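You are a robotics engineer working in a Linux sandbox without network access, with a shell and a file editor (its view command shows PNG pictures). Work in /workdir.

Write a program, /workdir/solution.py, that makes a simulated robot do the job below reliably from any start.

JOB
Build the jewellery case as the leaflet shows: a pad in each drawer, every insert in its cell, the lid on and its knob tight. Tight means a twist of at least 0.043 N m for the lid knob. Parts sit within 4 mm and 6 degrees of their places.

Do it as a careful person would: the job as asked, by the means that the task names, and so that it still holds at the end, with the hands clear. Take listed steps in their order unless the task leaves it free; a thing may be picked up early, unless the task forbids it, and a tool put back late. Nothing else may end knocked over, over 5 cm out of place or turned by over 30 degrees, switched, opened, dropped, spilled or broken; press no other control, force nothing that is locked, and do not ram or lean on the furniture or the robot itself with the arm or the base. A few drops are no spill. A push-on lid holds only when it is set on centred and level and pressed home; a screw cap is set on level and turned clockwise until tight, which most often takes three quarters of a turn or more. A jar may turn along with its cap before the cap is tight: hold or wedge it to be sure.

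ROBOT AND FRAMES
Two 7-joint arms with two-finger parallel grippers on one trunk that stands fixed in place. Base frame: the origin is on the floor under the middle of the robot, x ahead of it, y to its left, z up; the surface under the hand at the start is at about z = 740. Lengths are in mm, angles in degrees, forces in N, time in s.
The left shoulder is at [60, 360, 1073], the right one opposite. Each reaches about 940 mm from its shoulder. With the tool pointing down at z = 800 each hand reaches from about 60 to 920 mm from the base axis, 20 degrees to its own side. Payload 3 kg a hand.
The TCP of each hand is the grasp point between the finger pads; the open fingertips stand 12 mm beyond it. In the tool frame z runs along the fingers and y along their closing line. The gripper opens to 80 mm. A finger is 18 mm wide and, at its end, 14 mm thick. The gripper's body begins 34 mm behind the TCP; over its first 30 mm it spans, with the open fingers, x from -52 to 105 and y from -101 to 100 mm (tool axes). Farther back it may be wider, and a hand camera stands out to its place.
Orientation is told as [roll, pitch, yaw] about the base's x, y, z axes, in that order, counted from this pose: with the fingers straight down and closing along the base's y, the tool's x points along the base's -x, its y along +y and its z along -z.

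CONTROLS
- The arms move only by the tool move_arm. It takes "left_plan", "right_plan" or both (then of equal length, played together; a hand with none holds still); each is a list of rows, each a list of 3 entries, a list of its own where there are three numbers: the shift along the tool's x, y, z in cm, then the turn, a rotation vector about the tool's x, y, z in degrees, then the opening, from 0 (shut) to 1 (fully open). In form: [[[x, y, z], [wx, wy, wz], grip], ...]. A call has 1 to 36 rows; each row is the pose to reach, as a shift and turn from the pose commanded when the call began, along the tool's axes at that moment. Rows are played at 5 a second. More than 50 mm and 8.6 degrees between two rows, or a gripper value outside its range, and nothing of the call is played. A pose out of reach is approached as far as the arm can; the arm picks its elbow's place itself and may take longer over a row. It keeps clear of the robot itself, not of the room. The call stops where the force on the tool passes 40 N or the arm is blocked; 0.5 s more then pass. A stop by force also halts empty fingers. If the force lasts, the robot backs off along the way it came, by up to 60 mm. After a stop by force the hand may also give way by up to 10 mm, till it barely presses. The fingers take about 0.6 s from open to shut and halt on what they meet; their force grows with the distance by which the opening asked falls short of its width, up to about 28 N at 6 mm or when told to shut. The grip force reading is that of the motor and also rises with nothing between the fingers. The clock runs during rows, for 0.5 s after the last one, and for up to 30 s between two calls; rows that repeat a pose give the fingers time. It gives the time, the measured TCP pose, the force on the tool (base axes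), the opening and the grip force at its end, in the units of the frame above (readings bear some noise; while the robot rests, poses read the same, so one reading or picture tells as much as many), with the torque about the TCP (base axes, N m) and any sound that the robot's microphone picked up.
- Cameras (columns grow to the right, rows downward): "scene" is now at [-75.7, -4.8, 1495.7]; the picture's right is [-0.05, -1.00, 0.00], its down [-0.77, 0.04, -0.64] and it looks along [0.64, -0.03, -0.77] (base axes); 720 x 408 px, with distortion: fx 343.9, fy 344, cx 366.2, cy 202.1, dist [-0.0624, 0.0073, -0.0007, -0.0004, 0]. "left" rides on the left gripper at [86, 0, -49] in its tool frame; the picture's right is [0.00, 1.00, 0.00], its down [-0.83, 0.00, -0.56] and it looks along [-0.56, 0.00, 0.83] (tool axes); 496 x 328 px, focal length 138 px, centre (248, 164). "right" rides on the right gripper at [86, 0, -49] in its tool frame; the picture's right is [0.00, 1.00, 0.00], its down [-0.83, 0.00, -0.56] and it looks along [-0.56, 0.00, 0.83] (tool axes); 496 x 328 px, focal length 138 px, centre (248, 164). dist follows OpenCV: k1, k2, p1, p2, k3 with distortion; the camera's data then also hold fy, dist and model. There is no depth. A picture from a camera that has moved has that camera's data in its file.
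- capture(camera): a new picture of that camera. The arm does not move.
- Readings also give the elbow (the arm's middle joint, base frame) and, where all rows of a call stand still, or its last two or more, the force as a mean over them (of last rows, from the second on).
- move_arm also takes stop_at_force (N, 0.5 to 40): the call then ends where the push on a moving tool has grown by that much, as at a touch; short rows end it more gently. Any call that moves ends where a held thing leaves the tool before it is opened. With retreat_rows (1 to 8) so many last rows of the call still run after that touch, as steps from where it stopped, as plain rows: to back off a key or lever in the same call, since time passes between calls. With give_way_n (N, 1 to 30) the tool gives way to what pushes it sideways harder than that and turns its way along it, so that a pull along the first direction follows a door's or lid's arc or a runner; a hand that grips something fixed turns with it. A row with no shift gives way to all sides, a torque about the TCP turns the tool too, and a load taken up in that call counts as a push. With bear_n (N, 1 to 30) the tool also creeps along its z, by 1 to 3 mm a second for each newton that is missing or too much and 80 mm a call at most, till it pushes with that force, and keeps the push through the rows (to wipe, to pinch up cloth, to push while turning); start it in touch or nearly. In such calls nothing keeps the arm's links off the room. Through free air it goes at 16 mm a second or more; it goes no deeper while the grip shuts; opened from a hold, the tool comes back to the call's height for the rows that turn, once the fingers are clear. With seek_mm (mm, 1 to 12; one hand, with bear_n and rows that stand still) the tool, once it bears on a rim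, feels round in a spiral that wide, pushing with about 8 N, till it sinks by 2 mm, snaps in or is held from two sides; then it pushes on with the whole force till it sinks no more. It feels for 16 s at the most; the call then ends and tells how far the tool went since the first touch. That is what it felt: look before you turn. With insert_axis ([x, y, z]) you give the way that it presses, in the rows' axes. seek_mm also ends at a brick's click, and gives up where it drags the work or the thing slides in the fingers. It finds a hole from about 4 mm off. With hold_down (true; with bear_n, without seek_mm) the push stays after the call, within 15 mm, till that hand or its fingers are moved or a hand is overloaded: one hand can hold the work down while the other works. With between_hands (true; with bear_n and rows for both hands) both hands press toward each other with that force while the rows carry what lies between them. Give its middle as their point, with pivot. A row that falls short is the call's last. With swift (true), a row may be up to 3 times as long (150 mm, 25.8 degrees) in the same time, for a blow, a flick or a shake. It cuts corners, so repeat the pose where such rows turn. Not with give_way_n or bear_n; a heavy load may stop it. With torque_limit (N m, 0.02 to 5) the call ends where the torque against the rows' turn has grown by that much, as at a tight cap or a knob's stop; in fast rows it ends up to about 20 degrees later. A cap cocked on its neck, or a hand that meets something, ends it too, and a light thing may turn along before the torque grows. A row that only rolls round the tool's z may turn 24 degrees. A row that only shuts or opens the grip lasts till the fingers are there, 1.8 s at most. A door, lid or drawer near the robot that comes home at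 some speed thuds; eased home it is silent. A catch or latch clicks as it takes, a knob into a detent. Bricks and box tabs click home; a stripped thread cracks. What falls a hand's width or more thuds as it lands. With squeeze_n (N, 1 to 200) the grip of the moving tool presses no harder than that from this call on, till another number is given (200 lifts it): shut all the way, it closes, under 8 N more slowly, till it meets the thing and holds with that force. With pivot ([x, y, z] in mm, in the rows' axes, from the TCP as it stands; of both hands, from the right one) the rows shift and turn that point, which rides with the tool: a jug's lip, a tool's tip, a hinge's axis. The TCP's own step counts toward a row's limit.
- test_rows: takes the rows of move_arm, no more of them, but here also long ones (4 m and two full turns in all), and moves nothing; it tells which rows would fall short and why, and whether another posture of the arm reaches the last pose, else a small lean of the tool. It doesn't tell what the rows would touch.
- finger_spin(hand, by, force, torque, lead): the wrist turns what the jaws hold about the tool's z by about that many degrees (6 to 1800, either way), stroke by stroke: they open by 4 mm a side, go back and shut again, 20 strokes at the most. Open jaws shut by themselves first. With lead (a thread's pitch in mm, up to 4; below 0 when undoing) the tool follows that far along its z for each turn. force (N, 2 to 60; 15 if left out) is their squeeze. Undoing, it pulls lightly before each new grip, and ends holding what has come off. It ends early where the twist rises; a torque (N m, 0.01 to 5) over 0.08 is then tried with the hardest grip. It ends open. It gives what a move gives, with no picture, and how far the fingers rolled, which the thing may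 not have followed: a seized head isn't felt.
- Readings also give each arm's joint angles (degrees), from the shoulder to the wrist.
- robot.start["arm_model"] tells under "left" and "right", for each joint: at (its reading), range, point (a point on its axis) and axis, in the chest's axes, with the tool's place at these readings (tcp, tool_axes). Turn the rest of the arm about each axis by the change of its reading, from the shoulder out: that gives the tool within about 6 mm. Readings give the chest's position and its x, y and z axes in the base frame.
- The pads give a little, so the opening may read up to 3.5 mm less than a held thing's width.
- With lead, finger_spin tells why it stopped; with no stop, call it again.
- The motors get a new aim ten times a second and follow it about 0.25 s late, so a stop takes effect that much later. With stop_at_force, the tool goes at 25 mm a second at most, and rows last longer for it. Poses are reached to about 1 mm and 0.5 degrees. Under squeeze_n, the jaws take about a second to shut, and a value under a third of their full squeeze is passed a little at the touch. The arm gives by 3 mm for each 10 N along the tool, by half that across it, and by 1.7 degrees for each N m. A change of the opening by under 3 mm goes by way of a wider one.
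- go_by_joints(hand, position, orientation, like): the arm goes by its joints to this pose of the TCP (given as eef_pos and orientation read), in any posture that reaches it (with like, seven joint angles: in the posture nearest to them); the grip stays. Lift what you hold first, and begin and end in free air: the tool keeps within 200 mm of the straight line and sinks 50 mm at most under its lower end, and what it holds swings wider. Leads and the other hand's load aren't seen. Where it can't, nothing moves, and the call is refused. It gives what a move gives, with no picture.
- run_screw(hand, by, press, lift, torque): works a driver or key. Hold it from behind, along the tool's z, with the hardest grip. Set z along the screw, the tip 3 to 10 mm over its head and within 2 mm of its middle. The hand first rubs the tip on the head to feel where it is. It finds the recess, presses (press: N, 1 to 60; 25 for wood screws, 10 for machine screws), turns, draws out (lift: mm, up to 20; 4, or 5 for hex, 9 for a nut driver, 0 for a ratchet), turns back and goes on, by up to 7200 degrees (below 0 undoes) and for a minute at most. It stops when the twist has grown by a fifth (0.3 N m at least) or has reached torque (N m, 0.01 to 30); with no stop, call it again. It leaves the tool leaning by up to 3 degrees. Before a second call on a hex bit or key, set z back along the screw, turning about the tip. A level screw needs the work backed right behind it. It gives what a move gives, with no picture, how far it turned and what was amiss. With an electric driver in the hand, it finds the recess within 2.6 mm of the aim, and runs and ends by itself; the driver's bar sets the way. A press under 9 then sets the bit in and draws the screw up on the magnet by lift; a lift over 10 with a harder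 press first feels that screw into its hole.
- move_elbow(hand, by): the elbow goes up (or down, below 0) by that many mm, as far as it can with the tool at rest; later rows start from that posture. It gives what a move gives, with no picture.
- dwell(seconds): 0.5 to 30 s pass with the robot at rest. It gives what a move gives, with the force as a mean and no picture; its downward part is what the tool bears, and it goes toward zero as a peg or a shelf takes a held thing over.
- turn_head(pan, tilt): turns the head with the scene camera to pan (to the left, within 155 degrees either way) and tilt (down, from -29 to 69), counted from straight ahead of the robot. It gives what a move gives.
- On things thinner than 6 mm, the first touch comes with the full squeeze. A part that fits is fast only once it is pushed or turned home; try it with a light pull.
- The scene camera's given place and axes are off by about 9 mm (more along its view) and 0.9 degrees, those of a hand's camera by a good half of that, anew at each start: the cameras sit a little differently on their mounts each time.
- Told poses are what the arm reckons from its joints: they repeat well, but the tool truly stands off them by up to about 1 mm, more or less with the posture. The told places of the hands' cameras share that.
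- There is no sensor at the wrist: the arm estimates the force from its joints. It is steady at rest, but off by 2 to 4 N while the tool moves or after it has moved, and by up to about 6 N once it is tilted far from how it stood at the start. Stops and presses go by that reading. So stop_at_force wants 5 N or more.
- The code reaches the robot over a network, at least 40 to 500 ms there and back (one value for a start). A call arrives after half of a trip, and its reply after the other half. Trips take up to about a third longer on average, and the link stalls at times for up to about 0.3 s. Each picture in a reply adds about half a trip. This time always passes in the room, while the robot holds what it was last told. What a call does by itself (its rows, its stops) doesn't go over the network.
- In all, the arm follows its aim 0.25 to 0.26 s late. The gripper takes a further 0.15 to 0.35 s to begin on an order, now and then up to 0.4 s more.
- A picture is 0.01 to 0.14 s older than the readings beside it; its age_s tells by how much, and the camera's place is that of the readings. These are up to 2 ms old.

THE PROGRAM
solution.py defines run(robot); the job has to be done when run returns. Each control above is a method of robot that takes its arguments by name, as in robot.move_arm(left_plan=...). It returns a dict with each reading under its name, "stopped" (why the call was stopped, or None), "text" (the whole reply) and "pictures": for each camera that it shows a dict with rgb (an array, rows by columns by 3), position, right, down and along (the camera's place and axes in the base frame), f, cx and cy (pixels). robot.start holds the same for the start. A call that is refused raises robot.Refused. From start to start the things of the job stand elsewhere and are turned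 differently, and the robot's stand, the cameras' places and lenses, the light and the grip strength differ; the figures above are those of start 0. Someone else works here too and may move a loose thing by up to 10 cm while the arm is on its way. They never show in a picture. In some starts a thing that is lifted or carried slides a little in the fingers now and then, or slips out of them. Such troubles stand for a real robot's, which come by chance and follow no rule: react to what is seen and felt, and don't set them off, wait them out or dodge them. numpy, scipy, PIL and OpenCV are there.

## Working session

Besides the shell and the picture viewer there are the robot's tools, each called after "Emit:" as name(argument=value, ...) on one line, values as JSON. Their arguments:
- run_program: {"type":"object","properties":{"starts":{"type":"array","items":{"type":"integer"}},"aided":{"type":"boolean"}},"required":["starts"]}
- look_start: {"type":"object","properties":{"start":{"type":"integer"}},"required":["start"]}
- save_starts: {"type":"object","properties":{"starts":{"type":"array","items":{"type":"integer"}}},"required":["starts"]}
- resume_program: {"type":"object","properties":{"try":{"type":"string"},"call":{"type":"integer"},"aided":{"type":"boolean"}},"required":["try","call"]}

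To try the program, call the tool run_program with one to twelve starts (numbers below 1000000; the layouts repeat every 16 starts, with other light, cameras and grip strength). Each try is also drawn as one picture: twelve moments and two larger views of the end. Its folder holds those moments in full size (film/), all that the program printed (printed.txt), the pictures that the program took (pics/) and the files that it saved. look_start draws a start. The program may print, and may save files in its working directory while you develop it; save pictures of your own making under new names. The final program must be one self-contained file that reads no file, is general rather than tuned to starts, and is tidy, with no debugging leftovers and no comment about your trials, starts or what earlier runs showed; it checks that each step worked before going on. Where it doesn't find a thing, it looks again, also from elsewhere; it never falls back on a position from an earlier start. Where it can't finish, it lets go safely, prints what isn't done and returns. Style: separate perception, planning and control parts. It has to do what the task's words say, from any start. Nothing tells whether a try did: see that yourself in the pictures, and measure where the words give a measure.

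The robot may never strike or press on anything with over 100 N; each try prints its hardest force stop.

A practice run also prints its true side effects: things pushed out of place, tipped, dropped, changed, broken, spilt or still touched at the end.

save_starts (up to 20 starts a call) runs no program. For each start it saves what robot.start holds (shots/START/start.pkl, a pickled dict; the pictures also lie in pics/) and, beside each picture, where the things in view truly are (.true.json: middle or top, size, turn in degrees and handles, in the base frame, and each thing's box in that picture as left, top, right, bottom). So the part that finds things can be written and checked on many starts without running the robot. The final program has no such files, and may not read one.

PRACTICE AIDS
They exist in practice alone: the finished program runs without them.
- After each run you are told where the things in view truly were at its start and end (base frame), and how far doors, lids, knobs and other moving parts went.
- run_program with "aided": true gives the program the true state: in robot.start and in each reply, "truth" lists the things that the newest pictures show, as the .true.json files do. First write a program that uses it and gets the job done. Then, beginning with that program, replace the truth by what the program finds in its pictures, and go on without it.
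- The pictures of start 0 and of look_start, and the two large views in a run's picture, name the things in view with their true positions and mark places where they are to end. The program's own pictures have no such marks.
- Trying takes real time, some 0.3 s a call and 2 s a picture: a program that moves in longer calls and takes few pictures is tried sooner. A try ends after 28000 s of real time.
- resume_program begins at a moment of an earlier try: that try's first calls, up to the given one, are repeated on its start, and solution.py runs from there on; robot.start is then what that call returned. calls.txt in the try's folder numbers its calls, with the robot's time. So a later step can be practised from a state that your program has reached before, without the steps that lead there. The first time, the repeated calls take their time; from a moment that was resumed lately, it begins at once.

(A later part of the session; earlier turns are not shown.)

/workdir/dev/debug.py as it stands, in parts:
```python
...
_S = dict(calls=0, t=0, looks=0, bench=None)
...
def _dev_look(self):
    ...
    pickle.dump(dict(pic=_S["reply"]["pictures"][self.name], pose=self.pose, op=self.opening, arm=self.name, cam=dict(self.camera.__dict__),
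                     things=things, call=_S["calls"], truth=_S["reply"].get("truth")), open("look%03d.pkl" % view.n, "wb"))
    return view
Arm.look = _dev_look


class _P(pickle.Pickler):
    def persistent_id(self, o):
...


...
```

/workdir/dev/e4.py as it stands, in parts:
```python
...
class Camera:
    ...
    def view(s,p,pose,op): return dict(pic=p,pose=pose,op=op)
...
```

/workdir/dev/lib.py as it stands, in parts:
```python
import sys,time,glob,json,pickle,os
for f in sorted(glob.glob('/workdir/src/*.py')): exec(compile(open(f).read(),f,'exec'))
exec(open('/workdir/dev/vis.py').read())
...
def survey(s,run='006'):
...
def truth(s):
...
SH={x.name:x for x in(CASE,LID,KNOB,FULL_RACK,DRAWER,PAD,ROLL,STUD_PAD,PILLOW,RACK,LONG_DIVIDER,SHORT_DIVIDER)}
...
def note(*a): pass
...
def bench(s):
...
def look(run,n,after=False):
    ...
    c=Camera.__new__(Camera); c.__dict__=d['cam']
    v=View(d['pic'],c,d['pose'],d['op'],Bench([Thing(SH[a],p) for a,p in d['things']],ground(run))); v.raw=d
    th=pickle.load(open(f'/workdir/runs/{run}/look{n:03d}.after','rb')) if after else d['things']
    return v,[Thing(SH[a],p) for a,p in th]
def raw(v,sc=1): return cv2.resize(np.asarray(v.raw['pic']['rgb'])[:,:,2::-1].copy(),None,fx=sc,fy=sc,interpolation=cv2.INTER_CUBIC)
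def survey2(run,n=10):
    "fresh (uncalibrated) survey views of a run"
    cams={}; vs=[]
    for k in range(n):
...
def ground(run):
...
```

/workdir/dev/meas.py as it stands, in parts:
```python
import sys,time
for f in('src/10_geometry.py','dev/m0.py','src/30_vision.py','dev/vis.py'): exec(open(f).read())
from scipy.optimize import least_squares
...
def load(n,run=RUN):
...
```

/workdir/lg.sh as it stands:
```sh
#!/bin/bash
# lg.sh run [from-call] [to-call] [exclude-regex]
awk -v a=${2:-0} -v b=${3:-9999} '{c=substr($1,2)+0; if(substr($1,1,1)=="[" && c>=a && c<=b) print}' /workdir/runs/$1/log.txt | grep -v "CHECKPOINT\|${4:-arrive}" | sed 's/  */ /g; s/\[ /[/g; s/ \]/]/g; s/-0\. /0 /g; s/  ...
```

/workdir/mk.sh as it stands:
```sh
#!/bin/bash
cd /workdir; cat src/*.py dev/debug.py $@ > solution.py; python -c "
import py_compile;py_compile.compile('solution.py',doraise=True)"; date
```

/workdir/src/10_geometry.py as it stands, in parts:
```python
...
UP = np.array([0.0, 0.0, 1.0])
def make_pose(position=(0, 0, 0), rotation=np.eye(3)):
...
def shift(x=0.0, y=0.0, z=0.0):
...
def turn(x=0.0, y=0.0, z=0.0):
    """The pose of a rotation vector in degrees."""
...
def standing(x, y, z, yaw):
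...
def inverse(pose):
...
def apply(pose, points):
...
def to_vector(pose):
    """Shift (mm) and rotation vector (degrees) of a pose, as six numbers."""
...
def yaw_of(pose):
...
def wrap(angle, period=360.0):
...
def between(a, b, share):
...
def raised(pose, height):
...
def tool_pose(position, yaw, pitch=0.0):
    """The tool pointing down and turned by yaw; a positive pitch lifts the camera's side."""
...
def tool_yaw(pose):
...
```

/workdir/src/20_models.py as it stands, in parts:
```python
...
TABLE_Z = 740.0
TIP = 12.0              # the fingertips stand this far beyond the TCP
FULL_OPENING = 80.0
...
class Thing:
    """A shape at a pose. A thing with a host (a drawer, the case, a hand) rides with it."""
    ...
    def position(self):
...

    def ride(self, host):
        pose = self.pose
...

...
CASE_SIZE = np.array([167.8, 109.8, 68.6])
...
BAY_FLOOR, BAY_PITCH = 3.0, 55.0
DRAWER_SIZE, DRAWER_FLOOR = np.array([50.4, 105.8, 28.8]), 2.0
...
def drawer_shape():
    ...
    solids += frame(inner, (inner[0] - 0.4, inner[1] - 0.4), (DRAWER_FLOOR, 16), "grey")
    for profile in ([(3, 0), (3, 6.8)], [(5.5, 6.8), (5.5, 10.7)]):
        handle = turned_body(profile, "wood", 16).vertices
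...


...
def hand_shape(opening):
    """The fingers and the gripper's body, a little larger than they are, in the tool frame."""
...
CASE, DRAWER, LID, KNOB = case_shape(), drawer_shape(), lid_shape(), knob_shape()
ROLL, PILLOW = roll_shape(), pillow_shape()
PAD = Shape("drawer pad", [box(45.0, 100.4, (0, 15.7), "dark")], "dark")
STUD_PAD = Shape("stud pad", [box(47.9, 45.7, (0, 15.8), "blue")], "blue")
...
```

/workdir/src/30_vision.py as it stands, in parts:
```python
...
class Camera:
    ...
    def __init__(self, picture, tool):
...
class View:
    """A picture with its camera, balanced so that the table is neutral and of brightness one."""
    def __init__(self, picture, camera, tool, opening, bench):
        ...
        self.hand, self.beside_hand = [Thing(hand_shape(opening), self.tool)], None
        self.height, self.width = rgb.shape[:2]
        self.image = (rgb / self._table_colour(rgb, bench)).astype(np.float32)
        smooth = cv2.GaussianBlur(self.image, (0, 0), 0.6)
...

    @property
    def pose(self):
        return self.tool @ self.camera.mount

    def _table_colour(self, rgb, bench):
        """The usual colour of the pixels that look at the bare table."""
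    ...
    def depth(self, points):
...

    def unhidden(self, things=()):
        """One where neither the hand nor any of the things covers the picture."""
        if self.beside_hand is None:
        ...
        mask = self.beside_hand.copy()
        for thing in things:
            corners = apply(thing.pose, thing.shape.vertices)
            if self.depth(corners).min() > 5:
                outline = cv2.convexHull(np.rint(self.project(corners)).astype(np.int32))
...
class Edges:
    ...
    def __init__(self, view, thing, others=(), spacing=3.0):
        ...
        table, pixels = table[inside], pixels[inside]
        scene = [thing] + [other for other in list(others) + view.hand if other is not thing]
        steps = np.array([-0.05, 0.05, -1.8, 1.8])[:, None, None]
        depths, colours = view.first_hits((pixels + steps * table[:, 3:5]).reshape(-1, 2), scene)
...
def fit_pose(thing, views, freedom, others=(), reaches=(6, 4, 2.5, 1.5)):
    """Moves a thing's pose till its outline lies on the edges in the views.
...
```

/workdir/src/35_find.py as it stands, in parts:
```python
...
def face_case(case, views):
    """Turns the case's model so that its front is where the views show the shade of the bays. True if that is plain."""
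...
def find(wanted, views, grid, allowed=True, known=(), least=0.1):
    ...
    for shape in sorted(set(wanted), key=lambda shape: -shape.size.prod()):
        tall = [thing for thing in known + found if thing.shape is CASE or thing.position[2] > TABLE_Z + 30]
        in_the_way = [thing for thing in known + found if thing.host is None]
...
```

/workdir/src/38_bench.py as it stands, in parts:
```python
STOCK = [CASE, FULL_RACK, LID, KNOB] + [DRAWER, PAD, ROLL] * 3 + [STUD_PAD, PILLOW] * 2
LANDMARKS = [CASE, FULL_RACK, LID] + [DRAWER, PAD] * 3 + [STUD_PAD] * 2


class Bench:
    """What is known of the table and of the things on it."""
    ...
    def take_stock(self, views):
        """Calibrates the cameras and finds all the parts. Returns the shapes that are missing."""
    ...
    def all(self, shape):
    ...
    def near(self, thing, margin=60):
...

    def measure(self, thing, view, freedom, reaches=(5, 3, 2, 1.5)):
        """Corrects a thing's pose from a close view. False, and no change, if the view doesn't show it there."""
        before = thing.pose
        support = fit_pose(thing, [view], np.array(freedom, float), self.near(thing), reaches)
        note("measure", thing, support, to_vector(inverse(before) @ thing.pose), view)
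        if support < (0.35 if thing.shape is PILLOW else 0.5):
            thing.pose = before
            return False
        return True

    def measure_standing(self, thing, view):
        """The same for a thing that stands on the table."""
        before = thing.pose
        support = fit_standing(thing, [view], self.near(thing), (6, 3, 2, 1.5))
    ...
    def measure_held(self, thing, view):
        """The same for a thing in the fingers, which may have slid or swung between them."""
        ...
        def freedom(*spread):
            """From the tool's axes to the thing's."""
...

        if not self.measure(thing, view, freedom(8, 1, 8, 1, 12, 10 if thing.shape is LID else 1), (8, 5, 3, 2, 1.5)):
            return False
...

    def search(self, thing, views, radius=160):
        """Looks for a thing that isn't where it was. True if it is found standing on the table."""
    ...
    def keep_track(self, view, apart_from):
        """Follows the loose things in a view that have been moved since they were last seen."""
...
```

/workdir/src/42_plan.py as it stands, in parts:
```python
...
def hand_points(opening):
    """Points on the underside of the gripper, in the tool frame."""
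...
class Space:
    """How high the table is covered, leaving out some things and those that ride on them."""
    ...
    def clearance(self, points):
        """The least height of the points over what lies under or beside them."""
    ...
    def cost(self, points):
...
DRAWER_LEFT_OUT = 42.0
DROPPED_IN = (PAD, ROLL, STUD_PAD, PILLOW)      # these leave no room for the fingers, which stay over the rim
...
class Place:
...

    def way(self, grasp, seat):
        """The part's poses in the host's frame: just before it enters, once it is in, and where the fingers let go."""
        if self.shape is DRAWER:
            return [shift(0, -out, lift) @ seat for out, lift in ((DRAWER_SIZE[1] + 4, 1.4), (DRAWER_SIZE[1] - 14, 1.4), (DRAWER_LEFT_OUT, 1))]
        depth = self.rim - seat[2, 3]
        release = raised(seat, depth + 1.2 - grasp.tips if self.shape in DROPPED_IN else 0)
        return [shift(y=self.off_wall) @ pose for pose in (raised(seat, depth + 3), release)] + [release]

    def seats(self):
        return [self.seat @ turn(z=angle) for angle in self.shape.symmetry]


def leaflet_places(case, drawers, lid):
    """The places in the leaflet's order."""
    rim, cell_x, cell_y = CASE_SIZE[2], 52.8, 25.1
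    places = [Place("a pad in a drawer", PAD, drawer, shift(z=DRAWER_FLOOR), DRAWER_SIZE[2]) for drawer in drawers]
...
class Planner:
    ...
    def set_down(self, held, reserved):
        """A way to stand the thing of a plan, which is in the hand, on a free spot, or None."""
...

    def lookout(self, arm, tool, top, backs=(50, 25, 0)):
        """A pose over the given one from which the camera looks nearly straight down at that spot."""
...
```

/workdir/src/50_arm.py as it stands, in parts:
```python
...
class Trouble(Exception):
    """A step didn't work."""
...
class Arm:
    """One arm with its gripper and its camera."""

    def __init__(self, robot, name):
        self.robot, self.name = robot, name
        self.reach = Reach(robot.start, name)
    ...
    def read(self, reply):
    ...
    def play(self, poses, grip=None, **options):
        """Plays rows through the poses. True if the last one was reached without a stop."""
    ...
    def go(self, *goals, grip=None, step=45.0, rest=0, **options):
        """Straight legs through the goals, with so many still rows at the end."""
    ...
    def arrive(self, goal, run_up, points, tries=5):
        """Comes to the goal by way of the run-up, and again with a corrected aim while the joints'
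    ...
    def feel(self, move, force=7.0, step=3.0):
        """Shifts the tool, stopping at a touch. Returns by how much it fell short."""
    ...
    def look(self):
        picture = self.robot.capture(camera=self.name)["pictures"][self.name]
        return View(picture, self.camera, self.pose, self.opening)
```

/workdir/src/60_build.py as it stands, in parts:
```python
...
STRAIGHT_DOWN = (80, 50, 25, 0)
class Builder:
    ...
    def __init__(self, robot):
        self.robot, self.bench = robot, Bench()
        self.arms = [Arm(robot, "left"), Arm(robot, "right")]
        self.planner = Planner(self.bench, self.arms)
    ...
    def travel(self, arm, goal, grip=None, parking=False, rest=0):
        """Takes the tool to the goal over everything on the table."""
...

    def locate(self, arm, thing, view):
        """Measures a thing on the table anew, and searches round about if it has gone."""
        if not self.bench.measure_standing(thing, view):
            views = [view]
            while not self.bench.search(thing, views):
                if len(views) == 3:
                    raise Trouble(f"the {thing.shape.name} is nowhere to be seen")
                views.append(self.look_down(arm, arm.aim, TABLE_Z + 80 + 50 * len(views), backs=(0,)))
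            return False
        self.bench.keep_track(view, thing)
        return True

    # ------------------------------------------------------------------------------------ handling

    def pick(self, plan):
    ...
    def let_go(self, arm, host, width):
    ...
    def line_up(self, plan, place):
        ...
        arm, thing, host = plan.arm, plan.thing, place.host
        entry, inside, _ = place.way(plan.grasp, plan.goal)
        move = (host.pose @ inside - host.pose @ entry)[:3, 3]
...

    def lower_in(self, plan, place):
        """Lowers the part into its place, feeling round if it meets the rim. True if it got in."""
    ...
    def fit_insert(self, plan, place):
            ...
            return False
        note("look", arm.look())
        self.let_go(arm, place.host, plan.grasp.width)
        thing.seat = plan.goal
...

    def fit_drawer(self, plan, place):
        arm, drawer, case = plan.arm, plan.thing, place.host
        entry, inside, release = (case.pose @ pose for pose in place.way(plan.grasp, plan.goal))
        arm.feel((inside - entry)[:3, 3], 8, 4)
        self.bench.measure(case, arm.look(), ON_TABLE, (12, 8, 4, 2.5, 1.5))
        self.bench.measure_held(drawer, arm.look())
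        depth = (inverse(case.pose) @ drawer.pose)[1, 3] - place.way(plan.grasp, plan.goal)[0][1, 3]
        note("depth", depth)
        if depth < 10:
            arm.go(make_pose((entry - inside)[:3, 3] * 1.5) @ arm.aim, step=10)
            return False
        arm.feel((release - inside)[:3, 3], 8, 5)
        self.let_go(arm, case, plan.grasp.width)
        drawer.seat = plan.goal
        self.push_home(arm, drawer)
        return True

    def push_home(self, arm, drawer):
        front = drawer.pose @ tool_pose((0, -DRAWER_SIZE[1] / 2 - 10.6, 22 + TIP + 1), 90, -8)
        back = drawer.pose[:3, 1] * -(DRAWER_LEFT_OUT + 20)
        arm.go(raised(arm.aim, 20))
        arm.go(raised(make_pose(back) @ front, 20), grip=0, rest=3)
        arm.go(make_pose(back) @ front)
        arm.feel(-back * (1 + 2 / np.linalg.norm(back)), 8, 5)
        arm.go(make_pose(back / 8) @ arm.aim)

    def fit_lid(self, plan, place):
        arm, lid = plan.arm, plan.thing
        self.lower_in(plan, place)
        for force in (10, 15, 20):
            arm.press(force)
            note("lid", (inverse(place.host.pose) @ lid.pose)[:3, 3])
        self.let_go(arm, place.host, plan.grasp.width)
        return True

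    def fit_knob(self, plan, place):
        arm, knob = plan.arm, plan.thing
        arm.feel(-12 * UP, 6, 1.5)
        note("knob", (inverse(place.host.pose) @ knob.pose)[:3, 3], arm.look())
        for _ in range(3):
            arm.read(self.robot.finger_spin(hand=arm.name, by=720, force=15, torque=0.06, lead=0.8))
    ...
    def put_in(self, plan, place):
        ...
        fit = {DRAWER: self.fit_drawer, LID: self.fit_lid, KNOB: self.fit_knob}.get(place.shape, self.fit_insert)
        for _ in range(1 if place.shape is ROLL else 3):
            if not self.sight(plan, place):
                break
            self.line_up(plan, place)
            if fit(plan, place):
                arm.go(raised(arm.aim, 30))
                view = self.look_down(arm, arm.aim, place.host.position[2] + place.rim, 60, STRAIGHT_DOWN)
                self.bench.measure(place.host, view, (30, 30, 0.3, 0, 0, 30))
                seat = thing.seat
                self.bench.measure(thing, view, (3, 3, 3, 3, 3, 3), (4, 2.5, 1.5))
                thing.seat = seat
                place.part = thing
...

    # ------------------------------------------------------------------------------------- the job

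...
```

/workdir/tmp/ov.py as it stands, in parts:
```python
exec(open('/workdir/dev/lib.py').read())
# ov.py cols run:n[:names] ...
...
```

View /workdir/start0/pics/000_scene.png

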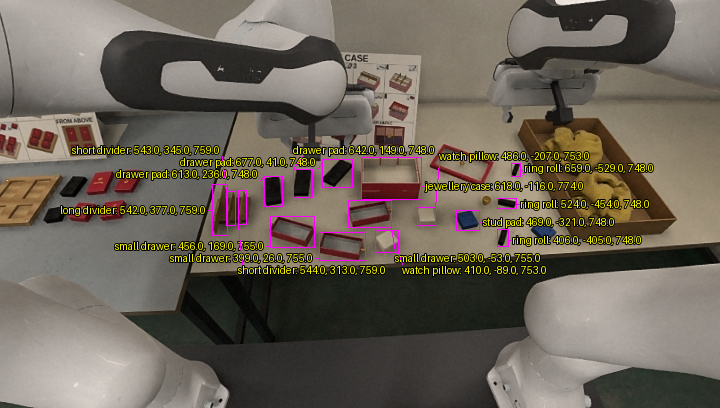

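```bash
cd /workdir && cat dev/vis.py; ./lg.sh 011_start9 | tail -50; ls runs/011_start9 | head -30
```

```text
import pickle
np.set_printoptions(precision=2,suppress=True,linewidth=200)
def overlay(view,things,others=(),sc=3,crop=True,reach=2):
    im=np.clip(view.image*140,0,255).astype(np.uint8)[:,:,::-1]
    im=cv2.resize(im,None,fx=sc,fy=sc,interpolation=cv2.INTER_CUBIC); allp=[]
    for t in things:
        e=Edges(view,t,[o for o in list(things)+list(others) if o is not t]).search(reach)
        p=view.project(apply(t.pose,e.points)); r=e.residuals(); allp.append(p)
        for q,rr,w in zip(p,r,e.weights):
            col=(0,255,0) if abs(rr)<0.5 and w>.1 else (0,255,255) if abs(rr)<0.9 and w>.1 else (255,0,255)
            cv2.circle(im,tuple(int(v) for v in np.round(((q+.5)*sc-.5)*16)),16,col,-1,cv2.LINE_AA,4)
    allp=np.concatenate(allp) if allp else np.zeros((0,2))
    if crop and len(allp):
        a=np.maximum(allp.min(0)-12,0).astype(int)*sc; b=(allp.max(0)+12).astype(int)*sc
        im=im[a[1]:b[1],a[0]:b[0]]
    return im
def sheet(ims,out,cols=3,w=600,h=420):
    M=np.zeros((h*((len(ims)+cols-1)//cols),w*cols,3),np.uint8)
    for k,i in enumerate(ims):
        s=min(w/i.shape[1],h/i.shape[0]); i=cv2.resize(i,(int(i.shape[1]*s),int(i.shape[0]*s)),interpolation=cv2.INTER_AREA if s<1 else cv2.INTER_CUBIC)
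        M[k//cols*h:k//cols*h+i.shape[0],k%cols*w:k%cols*w+i.shape[1]]=i
    cv2.imwrite(out,M)
94 look v21
98 feel [0 0 -33.5] [-0.2 -0.6 -30.2] [0.7 -1.7 -0.4] True
98 excess drawer pad 0.30
102 measure drawer 0.69 [-0.71 -1.03 -0.01 0 0 0.27] v22
102 measure drawer pad 0.00 [0. 0 0 0 0 -0.] v22
102 fill a pad in a drawer (1.04,left,[773.03 88.51 740.])
104 standing drawer pad 1.00 [0.36 0.31 0 0 0 0.02] v23
106 feel [-0.29 -0.04 -14.1] [0.2 -0.3 -14.6] [0.3 -1.3 -0.7] False
107 grip drawer pad 44.50 45 25.90
109 standing drawer 0.81 [-0.11 -0.1 0 0 0 0.39] v24
109 measure drawer pad 0.95 [-0.25 -0.27 0.51 -0.08 0.15 0.03] v24
109 measure drawer pad 0.94 [-0.19 -0.48 0 0 0 0.05] v24
112 measure drawer 0.82 [-0.46 -0.35 0 0 0 0.01] v25
112 measure drawer pad 0.86 [-0.05 0.35 0.53 -0.11 0.1 0.05] v25
112 measure drawer pad 0.83 [-0.04 0.18 0 0 0 0.05] v25
117 feel [0 0 -10.71] [-0.5 -0.8 -10.6] [1.8 -0.6 -0.5] False
117 short 0.11
118 look v26
122 feel [0 0 -34.1] [0.8 -0.5 -30.9] [-1.1 1.1 4.2] False
122 excess drawer pad 0.20
126 measure drawer 0.78 [0.1 1. -0.03 0 0 0.46] v27
126 measure drawer pad 0.00 [0. 0 0 0 0 0.] v27
126 fill a drawer in its bay (0.40,left,[445.55 -160.02 739.99])
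128 standing drawer 0.61 [-0.22 0.66 0 0 0 0.22] v28
130 feel [0.12 -0.31 -16.37] [-0.6 -0.5 -16.] [1. -1.2 -0.5] False
131 grip drawer 49.30 50.40 7.70
133 standing case 0.85 [0.1 0.73 0 0 0 -0.06] v29
133 measure drawer 0.73 [-0.12 2.91 -0.12 0.02 -0.1 0.43] v29
133 measure drawer 0.74 [-0.15 2.62 0 0 0 0.46] v29
136 measure case 0.00 [0. 0 0 0 0 0.] v30
136 measure drawer 0.74 [-0.01 -0.35 -2.55 -2.36 0.05 0.04] v30
138 feel [-0.02 -18. 0.] [0.5 -17.8 -0.2] [1.2 0.9 -1.1] False
139 measure case 0.00 [0. 0 0 0 0 0.] v31
140 measure drawer 0.83 [0 -0.01 -0.01 0.03 0.06 -0.] v32
140 measure drawer 0.84 [0.01 -0.07 0 0 0 0.] v32
140 depth 17.40
141 feel [-0.05 -49.8 -0.4] [-0.2 -50. -0.4] [-0.7 -0.1 -1.5] False
146 feel [-0.06 -64. 0.] [-0.5 -64.4 0.3] [0.7 -1.1 -1.8] False
150 measure case 0.13 [0.45 2.19 0.31 0 0 -0.33] v33
150 measure drawer 0.83 [-0.07 1.46 0.13 -0.19 -0.01 -0.26] v33
150 fill a drawer in its bay (0.86,left,[557.87 -112.6 739.97])
152 standing drawer 0.69 [-0.66 -1.35 0 0 0 -0.12] v34
154 feel [0.19 0.32 -16.99] [0.5 0.4 -16.7] [0.2 -0.8 -0.8] False
155 grip drawer 49.30 50.40 8.10
157 standing case 0.13 [2.48 4.39 0 0 0 0.11] v35
157 search case ()
159 search case ()
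161 search case ()
161 EXC Traceback (most recent call last):
161 cpu 26.80
calls.txt
film
film.png
log.txt
look000.pkl
look001.pkl
look002.pkl
look003.pkl
look004.pkl
look005.pkl
look006.pkl
look007.pkl
look008.pkl
look009.pkl
look010.after
look010.pkl
look011.after
look011.pkl
look012.after
look012.pkl
look013.after
look013.pkl
look014.after
look014.pkl
look015.after
look015.pkl
look016.after
look016.pkl
look017.after
look017.pkl
```

```bash
cd /workdir && python - <<'EOF'
import re
def sub(f,a,b,n=1):
    s=open(f).read(); assert s.count(a)>=1,(f,a); open(f,'w').write(s.replace(a,b) if n==0 else s.replace(a,b,n))
# --- view: bench and carried things
sub('src/50_arm.py','def __init__(self, robot, name):\n        self.robot, self.name = robot, name','def __init__(self, robot, name, bench):\n        self.robot, self.name, self.bench = robot, name, bench')
sub('src/50_arm.py','return View(picture, self.camera, self.pose, self.opening)','return View(picture, self.camera, self.pose, self.opening, self.bench)')
sub('src/60_build.py','[Arm(robot, "left"), Arm(robot, "right")]','[Arm(robot, name, self.bench) for name in ("left", "right")]')
sub('src/30_vision.py','''        self.height, self.width = rgb.shape[:2]
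''','''        self.carried = {thing: Thing(thing.shape, thing.pose) for thing in bench.things if thing.carried}
        self.height, self.width = rgb.shape[:2]
''')
sub('src/30_vision.py','''    def unhidden(self, things=()):
        """One where neither the hand nor any of the things covers the picture."""''','''    def unhidden(self, things=()):
        """One where neither the hand, nor what it holds, nor any of the things covers the picture."""''')
sub('src/30_vision.py','''        for thing in things:
            corners = apply(thing.pose, thing.shape.vertices)
            if self.depth(corners).min() > 5:''','''        for thing in [thing for thing in things if not thing.carried] + list(self.carried.values()):
            corners = apply(thing.pose, thing.shape.vertices)
            if self.depth(corners).min() > 5:''')
sub('src/30_vision.py','''        scene = [thing] + [other for other in list(others) + view.hand if other is not thing]
''','''        scene = [thing] + view.hand + [other for other in others if other is not thing and not other.carried]
        scene += [then for other, then in view.carried.items() if other is not thing]
''')
sub('src/20_models.py','''    def ride(self, host):''','''    @property
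    def carried(self):
        return self.host is not None and (self.host.shape.name == "hand" or self.host.carried)

    def ride(self, host):''')
sub('src/35_find.py','if thing.shape is CASE or thing.position[2] > TABLE_Z + 30]','if thing.shape is CASE]')
sub('src/20_models.py','[(5.5, 6.8), (5.5, 10.7)]','[(5.9, 6.8), (5.9, 10.7)]')
# dev: carried things in saved looks
sub('dev/lib.py',"""    v=View(d['pic'],c,d['pose'],d['op'],Bench([Thing(SH[a],p) for a,p in d['things']],ground(run))); v.raw=d
    th=pickle.load(open(f'/workdir/runs/{run}/look{n:03d}.after','rb')) if after else d['things']
    return v,[Thing(SH[a],p) for a,p in th]""","""    th=pickle.load(open(f'/workdir/runs/{run}/look{n:03d}.after','rb')) if after else d['things']
    th=[Thing(SH[a],p) for a,p in th]; tool=Thing(hand_shape(80),d['pose'])
    for k,h in enumerate(d.get('hosts',())):
        if h is not None: th[k].ride(tool if h<0 else th[h])
    b=Bench(th,ground(run)); v=View(d['pic'],c,d['pose'],d['op'],b); v.raw=d; v.bench=b
    return v,th""")
sub('dev/debug.py',"things=things, call=","things=things, hosts=[None if t.host is None else _S['bench'].things.index(t.host) if t.host in _S['bench'].things else -1 for t in _S['bench'].things], call=")
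EOF
cat > tmp/t20.py <<'EOF'
exec(open('/workdir/dev/lib.py').read())
for s in map(int,sys.argv[1:]):
    t0=time.time()
    vs=survey(s)[0] if s<8 else survey2(f'010_start{s}')[0]
    if s<8: vs=vs
    b=Bench(); miss=b.take_stock(vs); face_case(b.all(CASE)[0],vs)
    errs=[]
    for t in truth(s):
        nm={'jewellery case':'case','small drawer':'drawer'}.get(t['name'],t['name'])
        c=[x for x in b.things if x.shape.name==nm or nm in x.shape.name.split() or x.shape.name in nm.split()]
        if not c: continue
        ce=np.array(t['centre'][:2])
        pos=lambda x: apply(x.pose,(0,-5.35 if x.shape is DRAWER else 0,0))[:2]
        x=min(c,key=lambda x:np.linalg.norm(pos(x)-ce)); errs.append((np.linalg.norm(pos(x)-ce),nm))
    print(s,len(vs),[m.name for m in miss],'worst',[(round(e,1),n) for e,n in sorted(errs)[-2:]],'med %.1f'%np.median([e for e,n in errs]),'bare',b.ground.bare.sum(),'%.0fs'%(time.time()-t0),flush=True)
EOF
(python tmp/t20.py 0 1 2 3 4 5 6 7 > tmp/a.txt 2>&1 &  python tmp/t20.py 8 9 10 11 12 13 14 15 > tmp/b.txt 2>&1; wait); cat tmp/a.txt tmp/b.txt
```

```text
0 10 [] worst [(np.float64(1.1), 'drawer pad'), (np.float64(1.2), 'drawer')] med 0.7 bare 99758 20s
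1 10 [] worst [(np.float64(0.9), 'watch pillow'), (np.float64(1.8), 'watch pillow')] med 0.5 bare 102073 22s
2 10 [] worst [(np.float64(1.3), 'case'), (np.float64(3.0), 'watch pillow')] med 0.7 bare 98877 22s
3 10 [] worst [(np.float64(1.3), 'ring roll'), (np.float64(1.5), 'drawer pad')] med 0.7 bare 103842 22s
4 10 [] worst [(np.float64(2.0), 'ring roll'), (np.float64(2.7), 'drawer pad')] med 0.9 bare 95411 21s
5 10 [] worst [(np.float64(1.0), 'stud pad'), (np.float64(1.1), 'drawer')] med 0.6 bare 104485 23s
6 10 [] worst [(np.float64(1.0), 'short divider'), (np.float64(1.1), 'stud pad')] med 0.6 bare 112382 23s
7 10 [] worst [(np.float64(1.5), 'ring roll'), (np.float64(1.6), 'watch pillow')] med 0.9 bare 91374 22s
8 10 [] worst [(np.float64(1.4), 'watch pillow'), (np.float64(1.5), 'ring roll')] med 0.7 bare 103725 21s
9 10 [] worst [(np.float64(1.1), 'ring roll'), (np.float64(1.7), 'watch pillow')] med 0.6 bare 95952 21s
10 10 [] worst [(np.float64(1.2), 'ring roll'), (np.float64(1.3), 'long divider')] med 0.8 bare 97475 22s
11 10 [] worst [(np.float64(1.7), 'ring roll'), (np.float64(2.4), 'watch pillow')] med 0.9 bare 102006 22s
12 10 [] worst [(np.float64(2.4), 'stud pad'), (np.float64(3.1), 'drawer pad')] med 1.6 bare 91565 23s
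13 10 [] worst [(np.float64(1.2), 'ring roll'), (np.float64(1.9), 'drawer pad')] med 0.7 bare 91593 21s
14 10 [] worst [(np.float64(1.9), 'ring roll'), (np.float64(2.0), 'ring roll')] med 0.9 bare 96497 21s
15 10 [] worst [(np.float64(2.7), 'watch pillow'), (np.float64(3.0), 'watch pillow')] med 0.6 bare 97669 22s
```

```bash
cd /workdir && python - <<'EOF'
def sub(f,a,b,n=1):
    s=open(f).read(); assert s.count(a)>=1,(f,a); open(f,'w').write(s.replace(a,b) if n==0 else s.replace(a,b,n))
def cut(f,a,b,new):
    s=open(f).read(); i=s.index(a); j=s.index(b,i); open(f,'w').write(s[:i]+new+s[j:])
B='src/38_bench.py'
cut(B,'    def measure(self','    def measure_standing','''    def measure(self, thing, view, freedom, reaches=(5, 3, 2, 1.5)):
        """Corrects a thing's pose from a close view and returns how well the view confirms it.

        Zero, and no change, if the view doesn't show it there."""
        before = thing.pose
        support = fit_pose(thing, [view], np.array(freedom, float), self.near(thing), reaches)
        note("measure", thing, support, to_vector(inverse(before) @ thing.pose), view)
        if support < LEAST_SUPPORT.get(thing.shape, 0.5):
            thing.pose = before
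            return 0.0
        return support

''')
sub(B,'if support < (0.35 if thing.shape is PILLOW else 0.5):','if support < LEAST_SUPPORT.get(thing.shape, 0.5):')
sub(B,'[STUD_PAD] * 2\n\n','[STUD_PAD] * 2\nLEAST_SUPPORT = {PILLOW: 0.35, DRAWER: 0.42}\n\n')
cut(B,'        if not self.measure(thing, view, freedom(8','    def search','''        level = self.measure(thing, view, freedom(3, 0.3, 0.03, 0.02, 0.02, 10 if thing.shape is LID else 1))
        if level > 0.85:
            return True
        level_seat, thing.seat = thing.seat, seat
        slid = self.measure(thing, view, freedom(8, 0.3, 8, 1, 12, 10 if thing.shape is LID else 1), (8, 5, 3, 2, 1.5))
        if slid < level + 0.12:
            thing.seat = level_seat
        return max(level, slid) > 0

''')
P='src/42_plan.py'
cut(P,'    def way(self','    def seats','''    def way(self, grasp, seat):
        """The part's poses in the host's frame, from just before it enters to where the fingers let go.

        A drawer goes in with one corner first, is brought against that side of its bay and then turned straight."""
        if self.shape is DRAWER:
            side = -1 if seat[0, 3] > 0 else 1
            corner = shift(side * DRAWER_SIZE[0] / 2, DRAWER_SIZE[1] / 2)
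            steps = [(-4, -2, 8), (5, -2, 8), (5, 0.8, 8), (6, 0.8, 0), (DRAWER_SIZE[1] - DRAWER_LEFT_OUT, 0.5, 0)]
            return [seat @ shift(side * aside, depth - DRAWER_SIZE[1], 1.4) @ corner @ turn(z=side * yaw) @ inverse(corner)
                    for depth, aside, yaw in steps]
        depth = self.rim - seat[2, 3]
        release = raised(seat, depth + 1.2 - grasp.tips if self.shape in DROPPED_IN else 0)
        return [shift(y=self.off_wall) @ pose for pose in (raised(seat, depth + 3), release)] + [release]

''')
sub(P,'''    def lookout(self''','''    def vantages(self, arm, spot):
        """High poses from which the camera overlooks the table round a spot from several sides."""
        poses = []
        for turned, height in ((0, 150), (0, 250), (120, 200), (-120, 200)):
            options = (tool_pose((*spot[:2], TABLE_Z + height), tool_yaw(arm.aim) + turned + extra, 15) @ shift(x=back)
                       for back in (-40, 0, 60) for extra in (0, 40, -40))
            poses += itertools.islice((pose for pose in options if arm.reach.cost(pose) < np.inf
                                       and Space(self.bench, [arm.tool]).clearance(apply(pose, hand_points(FULL_OPENING))) > 40), 1)
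        return poses

    def lookout(self''')
C='src/60_build.py'
cut(C,'    def locate(self','    # ------------------------------------------------------------------------------------ handling','''    def locate(self, arm, thing, view):
        """Measures a thing on the table anew. If it isn't there, it searches round about and returns False."""
        if self.bench.measure_standing(thing, view):
            self.bench.keep_track(view, thing)
            return True
        views, vantages = [view], self.planner.vantages(arm, thing.position)
        while not self.bench.search(thing, views):
            if not vantages:
                raise Trouble(f"the {thing.shape.name} is nowhere to be seen")
            self.travel(arm, vantages.pop(0), rest=3)
            views.append(arm.look())
        return False

''')
cut(C,'        entry, inside, _ = place.way','    def lower_in','''        entry, inside = place.way(plan.grasp, plan.goal)[:2]
        move = (host.pose @ inside - host.pose @ entry)[:3, 3]
        run_up = -12 * move / np.linalg.norm(move)
        self.travel(arm, make_pose(run_up) @ host.pose @ entry @ inverse(thing.seat))
        if place.shape is not DRAWER:
            arm.go(host.pose @ entry @ inverse(thing.seat), step=10, rest=3)
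            view = arm.look()
            self.bench.measure(host, view, (1, 1, 0.03, 0, 0, 0.5), (4, 2.5, 1.5))
            if place.shape is not PILLOW:
                self.bench.measure_held(thing, view)
        arm.arrive(host.pose @ entry @ inverse(thing.seat), run_up, apply(thing.seat, thing.shape.vertices))

''')
cut(C,'    def fit_drawer','    def fit_lid','''    def fit_drawer(self, plan, place):
        arm, drawer, case = plan.arm, plan.thing, place.host
        way = [case.pose @ pose @ inverse(drawer.seat) for pose in place.way(plan.grasp, plan.goal)]
        rows = [between(a, b, k / count) for a, b, count in zip(way, way[1:], (3, 2, 5, 10)) for k in range(1, count + 1)]
        arm.play([arm.aim @ inverse(way[0]) @ row for row in rows], stop_at_force=10)
        note("drawer in", (inverse(case.pose) @ drawer.pose)[:3, 3], arm.force, arm.reply["stopped"])
        self.let_go(arm, None, plan.grasp.width)
        arm.go(raised(arm.aim, 22))
        for _ in range(4):
            out = self.drawer_out(arm, drawer, place)
            if out < 1.5 or out > DRAWER_SIZE[1] - 15:
                break
            self.push_drawer(arm, drawer, out)
        if out < 3:
            drawer.host, drawer.seat = case, place.seat
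        return out < 3

    def drawer_out(self, arm, drawer, place):
        """Looks by how much a drawer stands out of its bay."""
        case = place.host
        drawer.pose = standing(*drawer.position[:2], TABLE_Z + BAY_FLOOR, yaw_of(drawer.pose))
        front = drawer.pose @ tool_pose((0, 20 - DRAWER_SIZE[1] / 2, 0), 90)
        view = self.look_down(arm, front, TABLE_Z + CASE_SIZE[2] - 25, 60, (25, 0))
        self.locate(arm, case, view)
        aside, out = ((inverse(case.pose) @ drawer.pose - place.seat)[:2, 3]) * (1, -1)
        note("out", aside, out)
        if out > DRAWER_SIZE[1] - 15 or abs(aside) > 12:
            drawer.pose = raised(drawer.pose, -BAY_FLOOR)
            return np.inf
        drawer.pose = case.pose @ shift(y=-out) @ place.seat
        self.bench.measure(drawer, view, (0.3, 5, 0, 0, 0, 0.1))
        return (place.seat - inverse(case.pose) @ drawer.pose)[1, 3]

    def push_drawer(self, arm, drawer, distance):
        """Pushes on the drawer's knob with the shut fingertips."""
        touch = drawer.pose @ tool_pose((0, -DRAWER_SIZE[1] / 2 - 19.6, 8 + TIP), 90, -8)
        inward = drawer.pose[:3, 1]
        self.travel(arm, raised(make_pose(-10 * inward) @ touch, 15), 0, rest=2)
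        arm.feel(-15 * UP, 7, 5)
        short = arm.feel((10 + distance + 2) * inward, 10, 5)
        drawer.pose = make_pose((distance + 2 - short) * inward) @ drawer.pose
        arm.go(make_pose(-12 * inward) @ arm.aim)

''')
cut(C,'        for _ in range(1 if place.shape is ROLL else 3):','    # ------------------------------------------------------------------------------------- the job','''        for _ in range(1 if place.shape is ROLL else 3):
            if arm.load is not None and self.sight(plan, place):
                self.line_up(plan, place)
                if fit(plan, place):
                    place.part = thing
                    arm.go(raised(arm.aim, 30))
                    return snapshot(self, arm, place)
        if arm.load is not None:
            self.set_down(plan)

''')
EOF
grep -n "push_home" -A9 src/60_build.py | head; git -C /workdir status 2>/dev/null | head -2; grep -n "DRAWER_SIZE\[1\] / 2 - 10.6" -r src
```

```text
(no output)
```

```bash
cd /workdir && cat > tmp/ed.py <<'EOF'
def sub(f,a,b,n=1):
    s=open(f).read(); assert s.count(a)>=1,(f,a); open(f,'w').write(s.replace(a,b) if n==0 else s.replace(a,b,n))
def cut(f,a,b,new):
    s=open(f).read(); i=s.index(a); j=s.index(b,i) if b else len(s); open(f,'w').write(s[:i]+new+s[j:])
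G,M,V,F,B,R,P,A,C=['/workdir/src/'+n+'.py' for n in '10_geometry 20_models 30_vision 35_find 38_bench 40_reach 42_plan 50_arm 60_build'.split()]
D='/workdir/dev/debug.py'
EOF
python - <<'EOF'
exec(open('/workdir/tmp/ed.py').read())
sub(C,'''"""Pushes on the drawer's knob with the shut fingertips."""
        touch = drawer.pose @ tool_pose((0, -DRAWER_SIZE[1] / 2 - 19.6, 8 + TIP), 90, -8)''','''"""Pushes on the drawer's front, over its knob, with the shut fingertips."""
        touch = drawer.pose @ tool_pose((0, -DRAWER_SIZE[1] / 2 - 10.6, 23 + TIP), 90, -8)''')
sub(C,'''        note("look", arm.look())
''','')
sub(D,'''class _P(''','''def snapshot(builder, arm, place):
    if place.shape in (PAD, DRAWER): return
    note("snapshot", builder.look_down(arm, arm.aim, place.host.position[2] + place.rim, 60, STRAIGHT_DOWN))


class _P(''')
# truth log for held things
sub(D,'''    return view
Arm.look''','''    truth = _S["reply"].get("truth")
    if truth and self.load is not None:
        t = self.load; mid = apply(t.pose, (t.shape.vertices.min(axis=0) + t.shape.vertices.max(axis=0)) / 2)
        items = truth["things"] if isinstance(truth, dict) else truth
        best = min((i for i in items if "centre" in i), key=lambda i: np.linalg.norm(mid - i["centre"]))
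        if np.linalg.norm(mid - best["centre"]) < 25:
            note("TRUE", best["name"], "tool-axes", (best["centre"] - mid) @ self.pose[:3, :3], "yaw", wrap(best.get("yaw", 0) - yaw_of(t.pose), 90), "tilt", best.get("tilt"))
    return view
Arm.look''')
EOF
./mk.sh
```

```text
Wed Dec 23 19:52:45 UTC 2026
```

Emit:
run_program(starts=[6,2], aided=true)

```text
start 6: the program ran to its end; ended at 671 s after 356 calls; force stops 0; side effects: none; picture: runs/012_start6/film.png
truly, at the start (base frame, mm): jewellery case middle [446.0, -12.0, 774.0], turned 106.0 degrees; small drawer middle [431.0, 162.0, 755.0], turned -113.0 degrees; drawer pad middle [711.0, 87.0, 748.0], turned -172.0 degrees; small drawer middle [488.0, 281.0, 755.0], turned -129.0 degrees; drawer pad middle [606.0, -8.0, 748.0], turned -26.0 degrees; small drawer middle [364.0, 307.0, 755.0], turned -179.0 degrees; drawer pad middle [617.0, 228.0, 748.0], turned 35.0 degrees; long divider middle [477.0, 461.0, 759.0], turned 4.0 degrees; short divider middle [479.0, 429.0, 759.0], turned 4.0 degrees; short divider middle [482.0, 397.0, 759.0], turned 4.0 degrees; ring roll middle [393.0, -412.0, 748.0], turned 84.0 degrees; ring roll middle [639.0, -435.0, 748.0], turned -37.0 degrees; ring roll middle [342.0, -295.0, 748.0], turned -150.0 degrees; watch pillow middle [464.0, -214.0, 753.0], turned -133.0 degrees; stud pad middle [704.0, -14.0, 748.0], turned 80.0 degrees; watch pillow middle [377.0, -211.0, 753.0], turned 128.0 degrees
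truly, at the end (base frame, mm): jewellery case middle [444.0, -12.0, 774.0], turned 106.0 degrees; small drawer middle [435.0, 43.0, 759.0], turned 106.0 degrees; small drawer middle [466.0, -63.0, 759.0], turned 106.0 degrees; small drawer middle [450.0, -10.0, 759.0], turned 106.0 degrees; long divider middle [445.0, -12.0, 793.0], turned -74.0 degrees; short divider middle [452.0, -37.0, 793.0], turned -165.0 degrees; short divider middle [437.0, 13.0, 793.0], turned -164.0 degrees; ring roll middle [393.0, -412.0, 748.0], turned 84.0 degrees; ring roll middle [639.0, -435.0, 748.0], turned -37.0 degrees; ring roll middle [595.0, -56.0, 748.0], turned -60.0 degrees; watch pillow middle [464.0, -214.0, 753.0], turned -133.0 degrees; stud pad middle [704.0, -14.0, 748.0], turned 80.0 degrees; watch pillow middle [377.0, -211.0, 753.0], turned 128.0 degrees; stud pad middle [712.0, -322.0, 748.0], turned 39.0 degrees; window lid middle [589.0, -224.0, 750.0], turned -80.0 degrees; lid knob middle [446.0, -334.0, 751.0], turned -121.0 degrees
~~~^^^^^^^^^
  File "solution.py", line 1800, in build
    raise Trouble(f"{place.name} doesn't go in")
<run_path>.Trouble: a ring roll doesn't go in

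start 2: the program ran to its end; ended at 122 s after 51 calls; force stops 0; side effects: none; picture: runs/012_start2/film.png
truly, at the start (base frame, mm): jewellery case middle [752.0, 15.0, 774.0], turned 171.0 degrees; small drawer middle [496.0, 66.0, 755.0], turned 115.0 degrees; drawer pad middle [630.0, 166.0, 748.0], turned -90.0 degrees; small drawer middle [501.0, 194.0, 755.0], turned -88.0 degrees; drawer pad middle [575.0, -124.0, 748.0], turned 152.0 degrees; small drawer middle [539.0, 297.0, 755.0], turned -97.0 degrees; drawer pad middle [802.0, 175.0, 748.0], turned 140.0 degrees; long divider middle [667.0, 429.0, 759.0], turned -3.0 degrees; short divider middle [665.0, 397.0, 759.0], turned -3.0 degrees; short divider middle [663.0, 365.0, 759.0], turned -3.0 degrees; ring roll middle [449.0, -491.0, 748.0], turned -78.0 degrees; ring roll middle [767.0, -393.0, 748.0], turned -104.0 degrees; ring roll middle [441.0, -195.0, 748.0], turned 121.0 degrees; watch pillow middle [607.0, -427.0, 753.0], turned 170.0 degrees; stud pad middle [451.0, -35.0, 748.0], turned 33.0 degrees; watch pillow middle [547.0, -255.0, 753.0], turned -99.0 degrees
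truly, at the end (base frame, mm): jewellery case middle [752.0, 15.0, 774.0], turned 171.0 degrees; small drawer middle [749.0, 278.0, 755.0], turned 120.0 degrees; drawer pad middle [490.0, 396.0, 748.0], turned -90.0 degrees; small drawer middle [501.0, 194.0, 755.0], turned -88.0 degrees; drawer pad middle [575.0, -124.0, 748.0], turned 152.0 degrees; small drawer middle [539.0, 297.0, 755.0], turned -97.0 degrees; drawer pad middle [872.0, 166.0, 748.0], turned 138.0 degrees; long divider middle [667.0, 429.0, 759.0], turned -3.0 degrees; short divider middle [665.0, 397.0, 759.0], turned -3.0 degrees; short divider middle [663.0, 365.0, 759.0], turned -3.0 degrees; ring roll middle [449.0, -491.0, 748.0], turned -78.0 degrees; ring roll middle [767.0, -393.0, 748.0], turned -104.0 degrees; ring roll middle [441.0, -195.0, 748.0], turned 121.0 degrees; watch pillow middle [607.0, -427.0, 753.0], turned 170.0 degrees; stud pad middle [451.0, -35.0, 748.0], turned 33.0 degrees; watch pillow middle [547.0, -255.0, 753.0], turned -99.0 degrees
ution.py", line 1495, in locate
    raise Trouble(f"the {thing.shape.name} is nowhere to be seen")
<run_path>.Trouble: the case is nowhere to be seen
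```

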